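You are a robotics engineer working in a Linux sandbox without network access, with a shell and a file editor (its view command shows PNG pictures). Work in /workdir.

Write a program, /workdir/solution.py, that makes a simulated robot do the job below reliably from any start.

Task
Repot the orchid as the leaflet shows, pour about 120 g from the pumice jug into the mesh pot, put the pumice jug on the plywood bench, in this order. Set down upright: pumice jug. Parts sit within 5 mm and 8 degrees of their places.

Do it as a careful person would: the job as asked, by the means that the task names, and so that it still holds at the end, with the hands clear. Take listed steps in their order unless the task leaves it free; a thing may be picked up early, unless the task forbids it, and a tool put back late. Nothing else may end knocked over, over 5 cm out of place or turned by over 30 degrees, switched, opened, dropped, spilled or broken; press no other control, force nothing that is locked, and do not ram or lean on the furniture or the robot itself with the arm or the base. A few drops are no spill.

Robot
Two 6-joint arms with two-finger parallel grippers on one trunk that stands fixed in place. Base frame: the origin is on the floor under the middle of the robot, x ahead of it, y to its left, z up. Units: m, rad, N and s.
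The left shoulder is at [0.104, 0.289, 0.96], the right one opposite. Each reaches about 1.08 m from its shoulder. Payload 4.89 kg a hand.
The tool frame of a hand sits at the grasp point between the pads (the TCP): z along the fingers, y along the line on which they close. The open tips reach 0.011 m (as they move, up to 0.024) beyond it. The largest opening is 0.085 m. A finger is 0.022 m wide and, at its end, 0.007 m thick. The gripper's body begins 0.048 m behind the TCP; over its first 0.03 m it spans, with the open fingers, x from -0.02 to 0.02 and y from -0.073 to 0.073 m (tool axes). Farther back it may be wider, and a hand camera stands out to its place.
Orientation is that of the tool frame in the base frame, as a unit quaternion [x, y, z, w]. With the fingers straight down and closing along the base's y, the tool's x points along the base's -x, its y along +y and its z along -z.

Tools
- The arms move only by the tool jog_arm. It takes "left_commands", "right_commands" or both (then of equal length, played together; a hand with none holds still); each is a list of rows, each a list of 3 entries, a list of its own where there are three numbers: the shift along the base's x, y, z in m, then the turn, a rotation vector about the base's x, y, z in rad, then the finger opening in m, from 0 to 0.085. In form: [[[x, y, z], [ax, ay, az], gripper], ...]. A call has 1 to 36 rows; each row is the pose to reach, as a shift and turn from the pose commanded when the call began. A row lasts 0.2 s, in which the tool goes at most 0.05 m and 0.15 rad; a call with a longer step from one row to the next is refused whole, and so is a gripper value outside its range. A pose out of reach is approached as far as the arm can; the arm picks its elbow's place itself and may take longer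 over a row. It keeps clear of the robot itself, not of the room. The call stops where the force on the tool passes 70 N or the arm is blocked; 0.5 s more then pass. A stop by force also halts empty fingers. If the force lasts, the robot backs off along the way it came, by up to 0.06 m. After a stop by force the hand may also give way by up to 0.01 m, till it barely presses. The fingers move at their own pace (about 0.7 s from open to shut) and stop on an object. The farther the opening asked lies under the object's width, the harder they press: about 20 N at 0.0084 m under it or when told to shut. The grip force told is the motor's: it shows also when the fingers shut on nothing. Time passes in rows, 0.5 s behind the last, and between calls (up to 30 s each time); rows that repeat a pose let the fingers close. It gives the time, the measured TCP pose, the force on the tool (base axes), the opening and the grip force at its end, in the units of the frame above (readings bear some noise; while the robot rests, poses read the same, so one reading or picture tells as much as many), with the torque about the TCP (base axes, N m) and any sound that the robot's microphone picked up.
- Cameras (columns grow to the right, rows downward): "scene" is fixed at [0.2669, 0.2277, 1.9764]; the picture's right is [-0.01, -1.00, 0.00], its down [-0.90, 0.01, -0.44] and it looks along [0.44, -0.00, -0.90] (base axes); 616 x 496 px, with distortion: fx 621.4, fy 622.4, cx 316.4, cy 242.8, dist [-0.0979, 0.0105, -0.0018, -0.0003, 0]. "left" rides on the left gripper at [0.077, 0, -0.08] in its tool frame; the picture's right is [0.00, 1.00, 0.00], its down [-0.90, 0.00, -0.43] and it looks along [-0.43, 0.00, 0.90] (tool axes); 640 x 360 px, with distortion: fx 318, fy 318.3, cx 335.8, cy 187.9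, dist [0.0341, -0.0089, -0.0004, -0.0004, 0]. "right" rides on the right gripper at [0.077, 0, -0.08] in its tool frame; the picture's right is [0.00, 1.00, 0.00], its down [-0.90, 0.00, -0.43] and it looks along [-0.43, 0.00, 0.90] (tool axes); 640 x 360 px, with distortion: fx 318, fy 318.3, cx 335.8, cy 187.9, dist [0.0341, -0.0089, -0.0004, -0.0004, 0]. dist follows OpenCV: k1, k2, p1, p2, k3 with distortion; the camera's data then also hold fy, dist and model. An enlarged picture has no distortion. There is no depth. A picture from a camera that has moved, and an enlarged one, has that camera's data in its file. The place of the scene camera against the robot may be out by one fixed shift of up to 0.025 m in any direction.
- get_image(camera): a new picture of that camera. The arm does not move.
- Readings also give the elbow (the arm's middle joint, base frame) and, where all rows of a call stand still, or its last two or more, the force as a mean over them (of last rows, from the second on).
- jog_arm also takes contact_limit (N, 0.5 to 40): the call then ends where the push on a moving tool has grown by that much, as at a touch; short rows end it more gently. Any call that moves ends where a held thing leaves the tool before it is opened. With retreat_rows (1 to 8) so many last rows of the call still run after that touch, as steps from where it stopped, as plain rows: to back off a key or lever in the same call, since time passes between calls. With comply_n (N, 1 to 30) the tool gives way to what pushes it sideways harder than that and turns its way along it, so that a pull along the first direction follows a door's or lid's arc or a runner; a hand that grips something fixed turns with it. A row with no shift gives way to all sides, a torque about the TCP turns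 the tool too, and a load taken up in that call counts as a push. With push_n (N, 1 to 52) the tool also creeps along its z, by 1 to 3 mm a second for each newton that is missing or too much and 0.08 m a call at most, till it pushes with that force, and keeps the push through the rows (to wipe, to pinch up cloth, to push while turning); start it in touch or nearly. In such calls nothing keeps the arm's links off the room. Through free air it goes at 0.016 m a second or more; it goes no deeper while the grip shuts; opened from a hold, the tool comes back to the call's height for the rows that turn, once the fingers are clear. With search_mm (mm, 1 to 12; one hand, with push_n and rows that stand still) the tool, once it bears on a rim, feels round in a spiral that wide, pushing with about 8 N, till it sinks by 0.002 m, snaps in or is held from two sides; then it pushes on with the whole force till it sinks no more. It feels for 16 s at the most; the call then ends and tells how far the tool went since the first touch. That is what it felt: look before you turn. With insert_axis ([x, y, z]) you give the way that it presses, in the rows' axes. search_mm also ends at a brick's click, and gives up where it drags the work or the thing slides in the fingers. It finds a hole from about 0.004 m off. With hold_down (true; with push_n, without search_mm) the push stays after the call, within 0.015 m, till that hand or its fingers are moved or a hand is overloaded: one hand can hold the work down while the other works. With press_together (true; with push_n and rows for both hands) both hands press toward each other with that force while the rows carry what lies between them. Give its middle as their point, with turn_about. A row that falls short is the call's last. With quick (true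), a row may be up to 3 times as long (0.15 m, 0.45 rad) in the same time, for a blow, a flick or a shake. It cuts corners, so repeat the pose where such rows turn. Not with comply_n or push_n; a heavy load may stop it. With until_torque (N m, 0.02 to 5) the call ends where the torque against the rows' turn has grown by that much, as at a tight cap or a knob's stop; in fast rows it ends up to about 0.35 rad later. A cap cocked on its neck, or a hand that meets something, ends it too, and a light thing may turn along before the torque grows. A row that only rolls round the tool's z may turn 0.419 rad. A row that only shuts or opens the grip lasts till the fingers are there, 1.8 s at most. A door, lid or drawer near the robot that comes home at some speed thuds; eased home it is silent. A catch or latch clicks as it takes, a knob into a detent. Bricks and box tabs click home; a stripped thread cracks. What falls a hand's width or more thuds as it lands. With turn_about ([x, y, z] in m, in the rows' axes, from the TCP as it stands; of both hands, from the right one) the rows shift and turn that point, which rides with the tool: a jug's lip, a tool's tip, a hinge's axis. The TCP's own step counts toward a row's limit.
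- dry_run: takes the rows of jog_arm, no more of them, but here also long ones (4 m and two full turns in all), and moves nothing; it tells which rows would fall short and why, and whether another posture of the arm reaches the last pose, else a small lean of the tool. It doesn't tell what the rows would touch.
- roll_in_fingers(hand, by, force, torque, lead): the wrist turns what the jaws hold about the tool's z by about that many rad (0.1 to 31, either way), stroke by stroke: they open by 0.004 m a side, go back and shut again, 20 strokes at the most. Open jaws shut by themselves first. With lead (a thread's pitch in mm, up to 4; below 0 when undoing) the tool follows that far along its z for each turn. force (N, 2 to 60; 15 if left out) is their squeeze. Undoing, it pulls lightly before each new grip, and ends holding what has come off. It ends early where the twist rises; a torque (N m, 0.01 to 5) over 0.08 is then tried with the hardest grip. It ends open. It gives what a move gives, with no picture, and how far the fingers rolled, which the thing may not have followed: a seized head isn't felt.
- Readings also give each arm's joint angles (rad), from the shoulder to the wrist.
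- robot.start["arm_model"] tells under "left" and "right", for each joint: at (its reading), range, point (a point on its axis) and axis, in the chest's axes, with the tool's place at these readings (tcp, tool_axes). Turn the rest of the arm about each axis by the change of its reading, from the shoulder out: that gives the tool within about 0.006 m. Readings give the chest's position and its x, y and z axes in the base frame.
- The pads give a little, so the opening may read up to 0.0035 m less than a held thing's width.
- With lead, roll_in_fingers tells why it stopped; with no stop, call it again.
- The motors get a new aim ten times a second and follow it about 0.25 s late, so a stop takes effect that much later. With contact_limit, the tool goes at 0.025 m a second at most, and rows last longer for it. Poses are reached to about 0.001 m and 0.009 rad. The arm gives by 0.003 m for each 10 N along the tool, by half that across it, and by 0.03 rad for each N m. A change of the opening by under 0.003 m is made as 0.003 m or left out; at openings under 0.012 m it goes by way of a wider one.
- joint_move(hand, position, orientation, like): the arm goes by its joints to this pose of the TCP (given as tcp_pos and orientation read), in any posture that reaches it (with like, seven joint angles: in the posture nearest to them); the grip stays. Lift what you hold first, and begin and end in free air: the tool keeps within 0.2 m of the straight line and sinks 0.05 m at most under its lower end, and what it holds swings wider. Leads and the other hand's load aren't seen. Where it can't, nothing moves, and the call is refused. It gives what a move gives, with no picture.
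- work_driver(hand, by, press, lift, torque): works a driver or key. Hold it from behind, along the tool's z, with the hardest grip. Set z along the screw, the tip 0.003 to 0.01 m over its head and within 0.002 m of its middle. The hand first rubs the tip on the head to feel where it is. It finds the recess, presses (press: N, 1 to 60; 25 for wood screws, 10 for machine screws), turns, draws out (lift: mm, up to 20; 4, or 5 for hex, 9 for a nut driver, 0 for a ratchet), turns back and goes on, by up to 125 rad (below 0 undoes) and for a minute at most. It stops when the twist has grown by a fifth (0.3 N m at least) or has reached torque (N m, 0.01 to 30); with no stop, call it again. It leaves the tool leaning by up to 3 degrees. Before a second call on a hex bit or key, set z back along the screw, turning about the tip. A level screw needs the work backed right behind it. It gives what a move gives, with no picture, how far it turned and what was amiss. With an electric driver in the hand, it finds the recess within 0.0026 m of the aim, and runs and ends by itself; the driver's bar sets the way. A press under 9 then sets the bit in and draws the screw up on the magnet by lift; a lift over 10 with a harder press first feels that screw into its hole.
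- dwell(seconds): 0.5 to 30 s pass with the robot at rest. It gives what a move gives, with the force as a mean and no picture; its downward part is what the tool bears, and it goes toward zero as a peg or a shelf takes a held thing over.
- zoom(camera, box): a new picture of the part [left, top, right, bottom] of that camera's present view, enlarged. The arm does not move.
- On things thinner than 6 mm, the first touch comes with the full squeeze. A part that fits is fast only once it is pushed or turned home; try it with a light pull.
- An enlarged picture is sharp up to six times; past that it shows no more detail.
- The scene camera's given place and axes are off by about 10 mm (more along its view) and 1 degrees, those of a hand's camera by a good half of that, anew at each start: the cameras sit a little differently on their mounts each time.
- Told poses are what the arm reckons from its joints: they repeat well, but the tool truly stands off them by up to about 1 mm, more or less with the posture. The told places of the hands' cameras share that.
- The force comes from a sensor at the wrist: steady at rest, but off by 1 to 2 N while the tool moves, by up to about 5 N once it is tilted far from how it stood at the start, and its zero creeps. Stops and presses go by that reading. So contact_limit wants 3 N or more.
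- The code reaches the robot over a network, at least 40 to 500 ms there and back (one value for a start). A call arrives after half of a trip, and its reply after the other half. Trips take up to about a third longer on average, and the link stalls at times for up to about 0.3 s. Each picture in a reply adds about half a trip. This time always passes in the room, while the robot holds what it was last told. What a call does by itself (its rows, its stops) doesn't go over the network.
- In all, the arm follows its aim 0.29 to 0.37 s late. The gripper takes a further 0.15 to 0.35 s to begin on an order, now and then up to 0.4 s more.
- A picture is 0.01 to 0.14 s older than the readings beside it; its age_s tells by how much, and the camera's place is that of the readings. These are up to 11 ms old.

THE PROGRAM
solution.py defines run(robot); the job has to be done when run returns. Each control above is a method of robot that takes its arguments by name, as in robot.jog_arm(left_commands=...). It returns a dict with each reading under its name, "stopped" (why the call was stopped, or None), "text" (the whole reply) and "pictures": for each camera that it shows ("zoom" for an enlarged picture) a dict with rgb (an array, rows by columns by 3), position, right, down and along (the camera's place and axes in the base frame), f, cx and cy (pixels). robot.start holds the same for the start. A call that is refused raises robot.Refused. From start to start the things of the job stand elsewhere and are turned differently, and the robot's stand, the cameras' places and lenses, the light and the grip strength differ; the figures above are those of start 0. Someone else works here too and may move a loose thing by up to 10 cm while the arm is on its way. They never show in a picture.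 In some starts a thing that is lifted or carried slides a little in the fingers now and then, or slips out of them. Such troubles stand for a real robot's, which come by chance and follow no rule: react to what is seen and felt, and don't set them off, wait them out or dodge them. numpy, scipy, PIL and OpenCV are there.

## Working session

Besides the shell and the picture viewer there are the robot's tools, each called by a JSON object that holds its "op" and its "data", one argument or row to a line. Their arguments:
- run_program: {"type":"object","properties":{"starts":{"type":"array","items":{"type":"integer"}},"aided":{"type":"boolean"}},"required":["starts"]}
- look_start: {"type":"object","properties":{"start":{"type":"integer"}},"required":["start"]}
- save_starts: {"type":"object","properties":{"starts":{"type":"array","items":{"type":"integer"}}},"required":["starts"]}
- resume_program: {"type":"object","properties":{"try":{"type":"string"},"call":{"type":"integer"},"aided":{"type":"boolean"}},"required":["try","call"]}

Start 0 reads:
time: 0.0
left_tcp_pos: [0.5445, 0.4403, 1.2058]
left_orientation: [0.0, 1.0, 0.0, 0.001]
left_wrist_force: [0.0, 0.0, 0.0]
left_wrist_torque: [0.0, 0.0, 0.0]
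left_grip_width: 0.0853
left_finger_force: 0.0
left_joint angles: [-0.323, -0.051, 0.0, 1.459, 1.41, 1.571, -0.323]
left_elbow: [0.0421, 0.407, 1.3839]
right_tcp_pos: [0.4707, -0.0601, 1.1655]
right_orientation: [0.001, 1.0, 0.0, 0.0]
right_wrist_force: [0.0, 0.0, 0.0]
right_wrist_torque: [0.0, 0.0, 0.0]
right_grip_width: 0.0853
right_finger_force: 0.0
right_joint angles: [0.471, 0.089, 0.0, 1.419, 1.51, 1.571, 0.473]
right_elbow: [0.091, -0.396, 1.3831]
chest position: [0.0, 0.0, 0.9598]
chest axes: [[1.0, -0.0002, 0.0], [0.0002, 1.0, 0.0], [0.0, 0.0, 1.0]]
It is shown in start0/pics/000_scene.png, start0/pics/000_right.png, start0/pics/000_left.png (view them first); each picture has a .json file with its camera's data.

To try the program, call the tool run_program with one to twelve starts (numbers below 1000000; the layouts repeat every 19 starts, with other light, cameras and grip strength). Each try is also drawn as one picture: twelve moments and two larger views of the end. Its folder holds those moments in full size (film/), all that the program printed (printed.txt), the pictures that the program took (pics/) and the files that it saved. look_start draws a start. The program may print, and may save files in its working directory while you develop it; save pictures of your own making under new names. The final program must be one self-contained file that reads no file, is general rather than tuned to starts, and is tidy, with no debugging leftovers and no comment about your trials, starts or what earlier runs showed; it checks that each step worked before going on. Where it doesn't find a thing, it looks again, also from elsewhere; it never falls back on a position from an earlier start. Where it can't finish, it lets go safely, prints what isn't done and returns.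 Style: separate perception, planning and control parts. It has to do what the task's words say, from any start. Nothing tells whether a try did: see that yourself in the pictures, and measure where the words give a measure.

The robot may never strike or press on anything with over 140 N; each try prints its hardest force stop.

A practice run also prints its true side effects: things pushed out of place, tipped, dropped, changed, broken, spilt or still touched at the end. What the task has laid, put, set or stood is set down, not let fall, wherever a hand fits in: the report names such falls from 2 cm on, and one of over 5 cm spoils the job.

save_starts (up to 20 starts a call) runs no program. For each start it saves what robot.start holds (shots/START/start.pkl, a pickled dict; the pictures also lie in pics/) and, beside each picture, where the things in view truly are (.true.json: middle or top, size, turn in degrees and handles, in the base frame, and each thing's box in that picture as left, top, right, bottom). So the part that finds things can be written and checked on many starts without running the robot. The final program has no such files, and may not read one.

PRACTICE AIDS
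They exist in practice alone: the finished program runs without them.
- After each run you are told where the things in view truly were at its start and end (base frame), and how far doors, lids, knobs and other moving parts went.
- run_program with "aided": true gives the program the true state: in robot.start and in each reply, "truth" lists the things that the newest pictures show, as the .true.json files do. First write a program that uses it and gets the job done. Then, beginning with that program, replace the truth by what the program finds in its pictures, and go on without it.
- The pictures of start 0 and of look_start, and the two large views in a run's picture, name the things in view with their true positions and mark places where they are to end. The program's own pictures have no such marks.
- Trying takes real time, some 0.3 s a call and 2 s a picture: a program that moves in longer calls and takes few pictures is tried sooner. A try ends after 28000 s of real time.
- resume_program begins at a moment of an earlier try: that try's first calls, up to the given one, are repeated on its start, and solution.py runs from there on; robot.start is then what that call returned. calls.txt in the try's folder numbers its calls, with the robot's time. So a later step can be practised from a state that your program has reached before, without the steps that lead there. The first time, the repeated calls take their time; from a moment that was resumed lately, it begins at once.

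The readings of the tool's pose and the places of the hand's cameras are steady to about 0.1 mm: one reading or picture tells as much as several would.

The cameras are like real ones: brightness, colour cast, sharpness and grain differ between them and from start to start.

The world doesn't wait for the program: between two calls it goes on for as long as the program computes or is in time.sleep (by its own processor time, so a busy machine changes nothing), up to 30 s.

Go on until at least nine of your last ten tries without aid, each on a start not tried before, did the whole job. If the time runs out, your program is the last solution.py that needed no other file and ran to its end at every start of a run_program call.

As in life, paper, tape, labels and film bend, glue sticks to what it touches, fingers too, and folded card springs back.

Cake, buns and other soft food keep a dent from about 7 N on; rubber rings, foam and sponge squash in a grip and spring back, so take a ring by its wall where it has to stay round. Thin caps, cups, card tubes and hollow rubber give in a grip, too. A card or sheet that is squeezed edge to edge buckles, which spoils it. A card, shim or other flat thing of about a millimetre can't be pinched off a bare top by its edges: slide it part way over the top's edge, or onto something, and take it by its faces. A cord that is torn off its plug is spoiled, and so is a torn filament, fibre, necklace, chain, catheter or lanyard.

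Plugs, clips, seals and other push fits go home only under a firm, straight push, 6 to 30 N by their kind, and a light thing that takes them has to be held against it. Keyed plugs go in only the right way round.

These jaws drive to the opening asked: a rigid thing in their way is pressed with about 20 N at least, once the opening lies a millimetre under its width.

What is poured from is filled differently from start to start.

```bash
cd /workdir; ls -laR . | head -50; cat start0/pics/*.json; nproc; free -g; python3 -V
```

```text
.:
total 16
drwxr-xr-x  4 agent agent 4096 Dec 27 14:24 .
drwxr-xr-x 22 root  root  4096 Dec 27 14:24 ..
drwxr-xr-x  2 agent agent 4096 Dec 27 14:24 pics
drwxr-xr-x  3 agent agent 4096 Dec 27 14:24 start0

./pics:
total 8
drwxr-xr-x 2 agent agent 4096 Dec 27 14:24 .
drwxr-xr-x 4 agent agent 4096 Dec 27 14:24 ..

./start0:
total 12
drwxr-xr-x 3 agent agent 4096 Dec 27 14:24 .
drwxr-xr-x 4 agent agent 4096 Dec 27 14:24 ..
drwxr-xr-x 2 agent agent 4096 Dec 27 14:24 pics

./start0/pics:
total 980
drwxr-xr-x 2 agent agent   4096 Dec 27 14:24 .
drwxr-xr-x 3 agent agent   4096 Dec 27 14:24 ..
-rw-r--r-- 1 agent agent    275 Jan  1  1970 000_left.json
-rw-r--r-- 1 agent agent 287538 Jan  1  1970 000_left.png
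-rw-r--r-- 1 agent agent    273 Jan  1  1970 000_right.json
-rw-r--r-- 1 agent agent 278079 Jan  1  1970 000_right.png
-rw-r--r-- 1 agent agent    279 Jan  1  1970 000_scene.json
-rw-r--r-- 1 agent agent 410973 Jan  1  1970 000_scene.png
{"position": [0.4679, 0.4406, 1.2854], "right": [0.0002, 1.0, -0.0006], "down": [0.9016, 0.0001, 0.4326], "along": [0.4326, -0.0006, -0.9016], "f": 318.0, "cx": 335.8, "cy": 187.9, "fy": 318.3, "dist": [0.0341, -0.0089, -0.0004, -0.0004, 0], "model": "radial", "age_s": 0.03}{"position": [0.3934, -0.0589, 1.2453], "right": [0.0012, 1.0, -0.0], "down": [0.902, -0.0012, 0.4318], "along": [0.4318, -0.0005, -0.902], "f": 318.0, "cx": 335.8, "cy": 187.9, "fy": 318.3, "dist": [0.0341, -0.0089, -0.0004, -0.0004, 0], "model": "radial", "age_s": 0.041}{"position": [0.2669, 0.2277, 1.9764], "right": [-0.0107, -0.9999, 0.0], "down": [-0.8988, 0.0096, -0.4383], "along": [0.4383, -0.0047, -0.8988], "f": 621.4, "cx": 316.4, "cy": 242.8, "fy": 622.4, "dist": [-0.0979, 0.0105, -0.0018, -0.0003, 0], "model": "radial", "age_s": 0.078}2
               total        used        free      shared  buff/cache   available
Mem:               3           0           3           0           0           3
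Swap:              0           0           0
Python 3.13.15
```

View /workdir/start0/pics/000_scene.png

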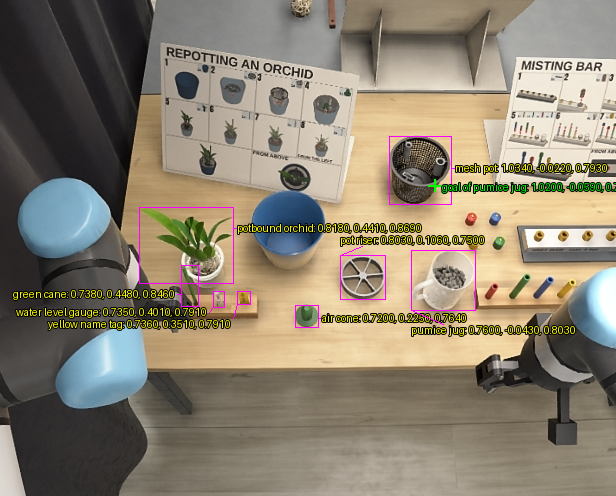

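View /workdir/start0/pics/000_right.png

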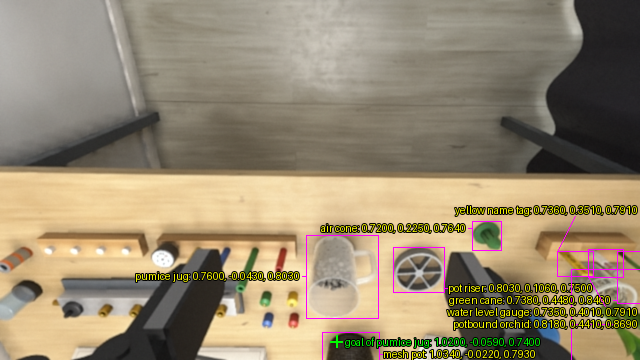

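View /workdir/start0/pics/000_left.png

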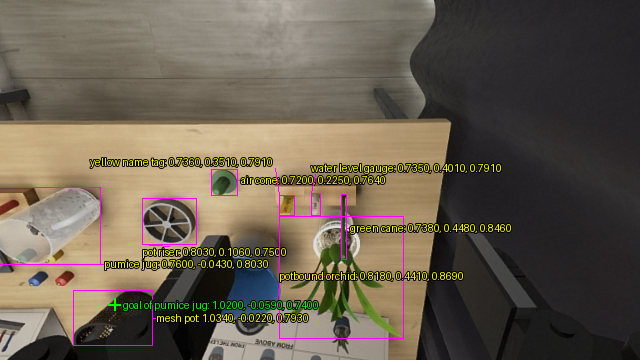

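{"op": "save_starts", "data": {
  "starts": [0,1,2,3,4,5,6,7,8,9,10,11,12,13,14,15,16,17,18]
}}

```text
shots/0: start.pkl, pics/000_scene.true.json, pics/000_right.true.json, pics/000_left.true.json
shots/1: start.pkl, pics/000_scene.true.json, pics/000_right.true.json, pics/000_left.true.json
shots/2: start.pkl, pics/000_scene.true.json, pics/000_right.true.json, pics/000_left.true.json
shots/3: start.pkl, pics/000_scene.true.json, pics/000_right.true.json, pics/000_left.true.json
shots/4: start.pkl, pics/000_scene.true.json, pics/000_right.true.json, pics/000_left.true.json
shots/5: start.pkl, pics/000_scene.true.json, pics/000_right.true.json, pics/000_left.true.json
shots/6: start.pkl, pics/000_scene.true.json, pics/000_right.true.json, pics/000_left.true.json
shots/7: start.pkl, pics/000_scene.true.json, pics/000_right.true.json, pics/000_left.true.json
shots/8: start.pkl, pics/000_scene.true.json, pics/000_right.true.json, pics/000_left.true.json
shots/9: start.pkl, pics/000_scene.true.json, pics/000_right.true.json, pics/000_left.true.json
shots/10: start.pkl, pics/000_scene.true.json, pics/000_right.true.json, pics/000_left.true.json
shots/11: start.pkl, pics/000_scene.true.json, pics/000_right.true.json, pics/000_left.true.json
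shots/12: start.pkl, pics/000_scene.true.json, pics/000_right.true.json, pics/000_left.true.json
shots/13: start.pkl, pics/000_scene.true.json, pics/000_right.true.json, pics/000_left.true.json
shots/14: start.pkl, pics/000_scene.true.json, pics/000_right.true.json, pics/000_left.true.json
shots/15: start.pkl, pics/000_scene.true.json, pics/000_right.true.json, pics/000_left.true.json
shots/16: start.pkl, pics/000_scene.true.json, pics/000_right.true.json, pics/000_left.true.json
shots/17: start.pkl, pics/000_scene.true.json, pics/000_right.true.json, pics/000_left.true.json
shots/18: start.pkl, pics/000_scene.true.json, pics/000_right.true.json, pics/000_left.true.json
```

```bash
cd /workdir; cat > solution.py <<'EOF'
import numpy as np, cv2
def save(n, p):
    cv2.imwrite(n, p['rgb'][..., ::-1])
def run(robot):
    print({k: (v if k not in ('pictures',) else list(v)) for k, v in robot.start.items()})
    for i, b in enumerate([[155,35,365,205],[160,55,262,137],[255,65,360,147],[160,95,262,177],[250,105,355,187],[165,125,265,205],[250,130,350,210],
        [380,125,470,215],[245,180,335,270],[130,195,270,330],[285,240,395,335],[400,240,490,320]]):
        r = robot.zoom(camera='scene', box=b)
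        save(f'z{i}.png', r['pictures']['zoom'])
        print({k:v for k,v in r['pictures']['zoom'].items() if k!='rgb'}, r['pictures']['zoom']['rgb'].shape, r['text'])
EOF
```

```text
(no output)
```

{"op": "run_program", "data": {
  "starts": [0],
  "aided": true
}}

```text
start 0: the program ran to its end; ended at 4 s after 12 calls; force stops 0; side effects: none; picture: runs/002_start0/film.png
truly, at the start (base frame, m): pot riser middle [0.803, 0.106, 0.75], turned -85.0 degrees; mesh pot middle [1.034, -0.022, 0.793], turned -64.0 degrees; air cone middle [0.72, 0.225, 0.764], turned -78.0 degrees; potbound orchid middle [0.818, 0.441, 0.869], turned -89.0 degrees; green cane middle [0.738, 0.448, 0.846], turned -90.0 degrees; water level gauge middle [0.735, 0.401, 0.791], turned -90.0 degrees; yellow name tag middle [0.736, 0.351, 0.791], turned -90.0 degrees; pumice jug middle [0.76, -0.043, 0.803], turned 111.0 degrees; plywood bench top [0.96, -0.079, 0.74], turned -90.0 degrees
truly, at the end (base frame, m): pot riser middle [0.803, 0.106, 0.75], turned -85.0 degrees; mesh pot middle [1.034, -0.022, 0.793], turned -64.0 degrees; air cone middle [0.72, 0.225, 0.764], turned -78.0 degrees; potbound orchid middle [0.818, 0.441, 0.869], turned -89.0 degrees; green cane middle [0.738, 0.448, 0.846], turned -90.0 degrees; water level gauge middle [0.735, 0.401, 0.791], turned -90.0 degrees; yellow name tag middle [0.736, 0.351, 0.791], turned -90.0 degrees; pumice jug middle [0.76, -0.043, 0.803], turned 111.0 degrees; plywood bench top [0.96, -0.079, 0.74], turned -90.0 degrees
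383, -0.0047, -0.8988]), 'f': 3694.7, 'cx': 939.7, 'cy': 888.7, 'age_s': 0.096} (500, 616, 3) 5.95 times; it has an f, cx and cy of its own
{'position': array([0.2669, 0.2277, 1.9764]), 'right': array([-0.0107, -0.9999,  0.    ]), 'down': array([-0.8988,  0.0096, -0.4383]), 'along': array([ 0.4383, -0.0047, -0.8988]), 'f': 3627.7, 'cx': 389.4, 'cy': 816.4, 'age_s': 0.074} (500, 616, 3) 5.84 times; it has an f, cx and cy of its own
{'position': array([0.2669, 0.2277, 1.9764]), 'right': array([-0.0107, -0.9999,  0.    ]), 'down': array([-0.8988,  0.0096, -0.4383]), 'along': array([ 0.4383, -0.0047, -0.8988]), 'f': 3780.4, 'cx': 928.6, 'cy': 725.4, 'age_s': 0.073} (500, 616, 3) 6.08 times; it has an f, cx and cy of its own
{'position': array([0.2669, 0.2277, 1.9764]), 'right': array([-0.0107, -0.9999,  0.    ]), 'down': array([-0.8988,  0.0096, -0.4383]), 'along': array([ 0.4383, -0.0047, -0.8988]), 'f': 3816.5, 'cx': 409.1, 'cy': 697.6, 'age_s': 0.107} (500, 616, 3) 6.14 times; it has an f, cx and cy of its own
{'position': array([0.2669, 0.2277, 1.9764]), 'right': array([-0.0107, -0.9999,  0.    ]), 'down': array([-0.8988,  0.0096, -0.4383]), 'along': array([ 0.4383, -0.0047, -0.8988]), 'f': 3424.6, 'cx': -294.7, 'cy': 653.4, 'age_s': 0.085} (500, 616, 3) 5.51 times; it has an f, cx and cy of its own
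{'position': array([0.2669, 0.2277, 1.9764]), 'right': array([-0.0107, -0.9999,  0.    ]), 'down': array([-0.8988,  0.0096, -0.4383]), 'along': array([ 0.4383, -0.0047, -0.8988]), 'f': 3454.4, 'cx': 454.9, 'cy': 349.0, 'age_s': 0.073} (500, 616, 3) 5.56 times; it has an f, cx and cy of its own
{'position': array([0.2669, 0.2277, 1.9764]), 'right': array([-0.0107, -0.9999,  0.    ]), 'down': array([-0.8988,  0.0096, -0.4383]), 'along': array([ 0.4383, -0.0047, -0.8988]), 'f': 2283.1, 'cx': 739.5, 'cy': 176.4, 'age_s': 0.108} (500, 616, 3) 3.67 times; it has an f, cx and cy of its own
{'position': array([0.2669, 0.2277, 1.9764]), 'right': array([-0.0107, -0.9999,  0.    ]), 'down': array([-0.8988,  0.0096, -0.4383]), 'along': array([ 0.4383, -0.0047, -0.8988]), 'f': 3265.1, 'cx': 183.1, 'cy': 14.5, 'age_s': 0.096} (500, 616, 3) 5.25 times; it has an f, cx and cy of its own
{'position': array([0.2669, 0.2277, 1.9764]), 'right': array([-0.0107, -0.9999,  0.    ]), 'down': array([-0.8988,  0.0096, -0.4383]), 'along': array([ 0.4383, -0.0047, -0.8988]), 'f': 3852.6, 'cx': -495.5, 'cy': 17.1, 'age_s': 0.074} (500, 616, 3) 6.20 times; it has an f, cx and cy of its own
```

```bash
cd /workdir; ls -R runs | head -60; head -c 6000 runs/002_start0/printed.txt; echo; cat shots/0/pics/000_scene.true.json
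```

```text
runs:
002_start0

runs/002_start0:
calls.txt
film
film.png
pics
printed.txt
solution.py
z0.png
z1.png
z10.png
z11.png
z2.png
z3.png
z4.png
z5.png
z6.png
z7.png
z8.png
z9.png

runs/002_start0/film:
00_0s.png
01_0s.png
02_0s.png
03_0s.png
04_0s.png
05_0s.png
06_4s.png
07_4s.png
08_4s.png
09_4s.png
10_4s.png
11_4s.png

runs/002_start0/pics:
000_left.json
000_left.png
000_right.json
000_right.png
000_scene.json
000_scene.png
001_zoom.json
001_zoom.png
002_zoom.json
002_zoom.png
003_zoom.json
003_zoom.png
004_zoom.json
004_zoom.png
005_zoom.json
005_zoom.png
006_zoom.json
006_zoom.png
007_zoom.json
007_zoom.png
008_zoom.json
008_zoom.png
{'stopped': None, 'text': 'time: 0.0\nleft_tcp_pos: [0.5445, 0.4403, 1.2058]\nleft_orientation: [0.0, 1.0, 0.0, 0.001]\nleft_wrist_force: [0.0, 0.0, 0.0]\nleft_wrist_torque: [0.0, 0.0, 0.0]\nleft_grip_width: 0.0853\nleft_finger_force: 0.0\nleft_joint angles: [-0.323, -0.051, 0.0, 1.459, 1.41, 1.571, -0.323]\nleft_elbow: [0.0421, 0.407, 1.3839]\nright_tcp_pos: [0.4707, -0.0601, 1.1655]\nright_orientation: [0.001, 1.0, 0.0, 0.0]\nright_wrist_force: [0.0, 0.0, 0.0]\nright_wrist_torque: [0.0, 0.0, 0.0]\nright_grip_width: 0.0853\nright_finger_force: 0.0\nright_joint angles: [0.471, 0.089, 0.0, 1.419, 1.51, 1.571, 0.473]\nright_elbow: [0.091, -0.396, 1.3831]\nchest position: [0.0, 0.0, 0.9598]\nchest axes: [[1.0, -0.0002, 0.0], [0.0002, 1.0, 0.0], [0.0, 0.0, 1.0]]', 'time': 0.0, 'left_tcp_pos': [0.5445, 0.4403, 1.2058], 'left_orientation': [0.0, 1.0, 0.0, 0.001], 'left_wrist_force': [0.0, 0.0, 0.0], 'left_wrist_torque': [0.0, 0.0, 0.0], 'left_grip_width': 0.0853, 'left_finger_force': 0.0, 'left_joint angles': [-0.323, -0.051, 0.0, 1.459, 1.41, 1.571, -0.323], 'left_elbow': [0.0421, 0.407, 1.3839], 'right_tcp_pos': [0.4707, -0.0601, 1.1655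], 'right_orientation': [0.001, 1.0, 0.0, 0.0], 'right_wrist_force': [0.0, 0.0, 0.0], 'right_wrist_torque': [0.0, 0.0, 0.0], 'right_grip_width': 0.0853, 'right_finger_force': 0.0, 'right_joint angles': [0.471, 0.089, 0.0, 1.419, 1.51, 1.571, 0.473], 'right_elbow': [0.091, -0.396, 1.3831], 'chest position': [0.0, 0.0, 0.9598], 'chest axes': [[1.0, -0.0002, 0.0], [0.0002, 1.0, 0.0], [0.0, 0.0, 1.0]], 'truth': [{'name': 'pot riser', 'centre': [0.803, 0.106, 0.75], 'size': [0.094, 0.094, 0.02], 'yaw': -85.0, 'tilt': 0, 'foot_top_z': [0.74, 0.76]}, {'name': 'mesh pot', 'centre': [1.034, -0.022, 0.793], 'size': [0.126, 0.123, 0.105], 'yaw': -64.0, 'tilt': 0, 'foot_top_z': [0.74, 0.845]}, {'name': 'air cone', 'centre': [0.72, 0.225, 0.764], 'size': [0.048, 0.048, 0.048], 'yaw': -78.0, 'tilt': 0, 'foot_top_z': [0.74, 0.788]}, {'name': 'potbound orchid', 'centre': [0.818, 0.441, 0.869], 'size': [0.168, 0.056, 0.25], 'yaw': -89.0, 'tilt': 0, 'foot_top_z': [0.744, 0.994]}, {'name': 'green cane', 'centre': [0.738, 0.448, 0.846], 'size': [0.007, 0.007, 0.2], 'yaw': -90.0, 'tilt': 2, 'foot_top_z': [0.746, 0.946]}, {'name': 'water level gauge', 'centre': [0.735, 0.401, 0.791], 'size': [0.012, 0.012, 0.091], 'yaw': -90.0, 'tilt': 0, 'foot_top_z': [0.746, 0.837]}, {'name': 'yellow name tag', 'centre': [0.736, 0.351, 0.791], 'size': [0.018, 0.002, 0.09], 'yaw': -90.0, 'tilt': 1, 'foot_top_z': [0.746, 0.836]}, {'name': 'pumice jug', 'centre': [0.76, -0.043, 0.803], 'size': [0.123, 0.084, 0.125], 'yaw': 111.0, 'tilt': 0, 'foot_top_z': [0.74, 0.865], 'handles': [[0.741, 0.008, 0.811]]}, {'name': 'plywood bench', 'top': [0.96, -0.079, 0.74], 'size': [1.428, 0.69], 'yaw': -90.0}], 'pictures': ['scene', 'right', 'left'], 'arm_model': {'left': {'at': [-0.32271, -0.04992, 0.0, 1.45875, 1.41005, 1.5701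, -0.32306], 'range': [[-2.96706, 2.96706], [-1.65806, 1.95477], [0.0, 0.0], [0.03491, 2.86234], [-1.15192, 4.76475], [-2.96706, 2.96706], [-3.05433, 3.05433]], 'point': [[0.06, 0.42, 0.0], [0.1038, 0.2891, 0.0], [0.1038, 0.2891, 0.0], [0.0421, 0.4066, 0.4245], [0.409, 0.5293, 0.4877], [0.4493, 0.4089, 0.4877], [0.5442, 0.4405, 0.3878]], 'axis': [[0.0, 0.0, -1.0], [-0.3171, 0.9484, 0.0], [0.0, 0.0, 0.0], [-0.3171, 0.9484, 0.0], [0.3171, -0.9484, 0.0], [0.9484, 0.3171, 0.0013], [-0.0014, 0.0002, 1.0]], 'slides': [False, False, False, False, False, False, False], 'tcp': [0.5444, 0.4405, 0.2458], 'tool_axes': [[-1.0, 0.0004, -0.0014], [0.0004, 1.0, -0.0002], [0.0014, -0.0002, -1.0]]}, 'right': {'at': [0.47176, 0.08971, 0.0, 1.41913, 1.50954, 1.57062, 0.47316], 'range': [[-2.96706, 2.96706], [-1.65806, 1.95477], [0.0, 0.0], [0.03491, 2.86234], [-1.15192, 4.76475], [-2.96706, 2.96706], [-3.05433, 3.05433]], 'point': [[0.06, -0.42, 0.0], [-0.0027, -0.2971, 0.0], [-0.0027, -0.2971, 0.0], [0.0908, -0.3964, 0.4233], [0.4393, -0.2186, 0.4476], [0.3816, -0.1055, 0.4476], [0.4707, -0.06, 0.3476]], 'axis': [[0.0, 0.0, 1.0], [-0.4545, 0.8908, 0.0], [0.0, 0.0, 0.0], [-0.4545, 0.8908, 0.0], [0.4545, -0.8908, 0.0], [-0.8908, -0.4545, -0.0007], [0.0005, 0.0005, -1.0]], 'slides': [False, False, False, False, False, False, False], 'tcp': [0.4708, -0.0599, 0.2056], 'tool_axes': [[-1.0, 0.0013, -0.0005], [0.0013, 1.0, 0.0005], [0.0005, 0.0005, -1.0]]}}}
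{'position': array([0.2669, 0.2277, 1.9764]), 'right': array([-0.0107, -0.9999,  0.    ]), 'down': array([-0.8988,  0.0096, -0.4383]), 'along': array([ 0.4383, -0.0047, -0.8988]), 'f': 1795.3, 'cx': 473.9, 'cy': 609.1, 'age_s': 0.095} (500, 616, 3) 2.89 times; it has an f, cx and cy of its own
{'position': array([0.2669, 0.2277, 1.9764]), 'right': array([-0.0107, -0.9999,  0.    ]), 'down': array([-0.8988,  0.0096, -0.4383]), 'along': array([ 0.4383, -0.0047, -0.8988]), 'f': 3679.2, 'cx': 938.8, 'cy': 1126.0, 'age_s': 0.083} (500, 616, 3) 5.92 times; it has an f, cx and cy of its own
{'position': array([0.2669, 0.2277, 1.9764]), 'right': array([-0.0107, -0.9999,  0.    ]), 'down': array([-0.8988,  0.0096, -0.4383]), 'along': array([ 0.4383, -0.0047, -0.8988]), 'f': 3618.7, 'cx': 360.1, 'cy': 1049.7, 'age_s': 0.118} (500, 616, 3) 5.82 times; it has an f, cx and cy of its own
{'position': array([0.2669, 0.2277, 1.9764]), 'right': array([-0.0107, -0.9999,  0.    ]), 'down': array([-0.8988,  0.0096, -0.4383]), 'along': array([ 0.4383, -0.0047, -0.8988]), 'f': 3694.7, 'cx': 939.7, 'cy': 888.7, 'age_s': 0.096} (500, 616, 3) 5.95 times; it has an f, cx and cy of its own
{'position': array([0.2669, 0.2277, 1.9764]), 'right': array([-0.0107, -0.9999,  0.    ]), 'down': array([-0.8988,  0.0096, -0.4383]), 'along': array([ 0.4383, -0.0047, -0.8988]), 'f': 3627.7, 'cx': 389.4, 'cy': 816.4, 'age_s': 0.074} (500, 616, 3) 5.84 times; it has an f, cx and cy of its own
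{'position': array([0.2669, 0.2277, 1.9764]), 'right': array([-0.0107, -0.9999,  0.    ]), 'down': array([-0.89
{"time_s": 0.0, "things": [{"name": "pot riser", "centre": [0.803, 0.106, 0.75], "size": [0.094, 0.094, 0.02], "yaw": -85.0, "tilt": 0, "foot_top_z": [0.74, 0.76], "box": [340, 255, 385, 299]}, {"name": "mesh pot", "centre": [1.034, -0.022, 0.793], "size": [0.126, 0.123, 0.105], "yaw": -64.0, "tilt": 0, "foot_top_z": [0.74, 0.845], "box": [389, 136, 451, 204]}, {"name": "air cone", "centre": [0.72, 0.225, 0.764], "size": [0.048, 0.048, 0.048], "yaw": -78.0, "tilt": 0, "foot_top_z": [0.74, 0.788], "box": [295, 305, 318, 327]}, {"name": "potbound orchid", "centre": [0.818, 0.441, 0.869], "size": [0.168, 0.056, 0.25], "yaw": -89.0, "tilt": 0, "foot_top_z": [0.744, 0.994], "box": [139, 207, 233, 283]}, {"name": "green cane", "centre": [0.738, 0.448, 0.846], "size": [0.007, 0.007, 0.2], "yaw": -90.0, "tilt": 2, "foot_top_z": [0.746, 0.946], "box": [181, 265, 198, 306]}, {"name": "water level gauge", "centre": [0.735, 0.401, 0.791], "size": [0.012, 0.012, 0.091], "yaw": -90.0, "tilt": 0, "foot_top_z": [0.746, 0.837], "box": [213, 291, 224, 307]}, {"name": "yellow name tag", "centre": [0.736, 0.351, 0.791], "size": [0.018, 0.002, 0.09], "yaw": -90.0, "tilt": 1, "foot_top_z": [0.746, 0.836], "box": [237, 291, 250, 304]}, {"name": "pumice jug", "centre": [0.76, -0.043, 0.803], "size": [0.123, 0.084, 0.125], "yaw": 111.0, "tilt": 0, "foot_top_z": [0.74, 0.865], "handles": [[0.741, 0.008, 0.811]], "box": [411, 250, 475, 310]}, {"name": "plywood bench", "top": [0.96, -0.079, 0.74], "size": [1.428, 0.69], "yaw": -90.0}]}
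```

```bash
cd /workdir; cat > mont.py <<'EOF'
import sys, cv2, numpy as np
def mont(files, out, cols=3, scale=1.0):
    ims=[cv2.imread(f) if isinstance(f,str) else f for f in files]
    if scale!=1: ims=[cv2.resize(i,None,fx=scale,fy=scale,interpolation=cv2.INTER_AREA if scale<1 else cv2.INTER_CUBIC) for i in ims]
    h=max(i.shape[0] for i in ims); w=max(i.shape[1] for i in ims)
    rows=(len(ims)+cols-1)//cols
    M=np.zeros((rows*h,cols*w,3),np.uint8)
    for k,i in enumerate(ims):
        M[k//cols*h:k//cols*h+i.shape[0],k%cols*w:k%cols*w+i.shape[1]]=i
    cv2.imwrite(out,M)
if __name__=='__main__':
    mont(sys.argv[4:],sys.argv[1],int(sys.argv[2]),float(sys.argv[3]))
EOF
d=runs/002_start0; python3 mont.py /tmp/a.png 2 1 $d/z{1,2,3,4,5,6}.png; python3 mont.py /tmp/b.png 3 1 $d/z{0,7,8,9,10,11}.png
```

```text
(no output)
```

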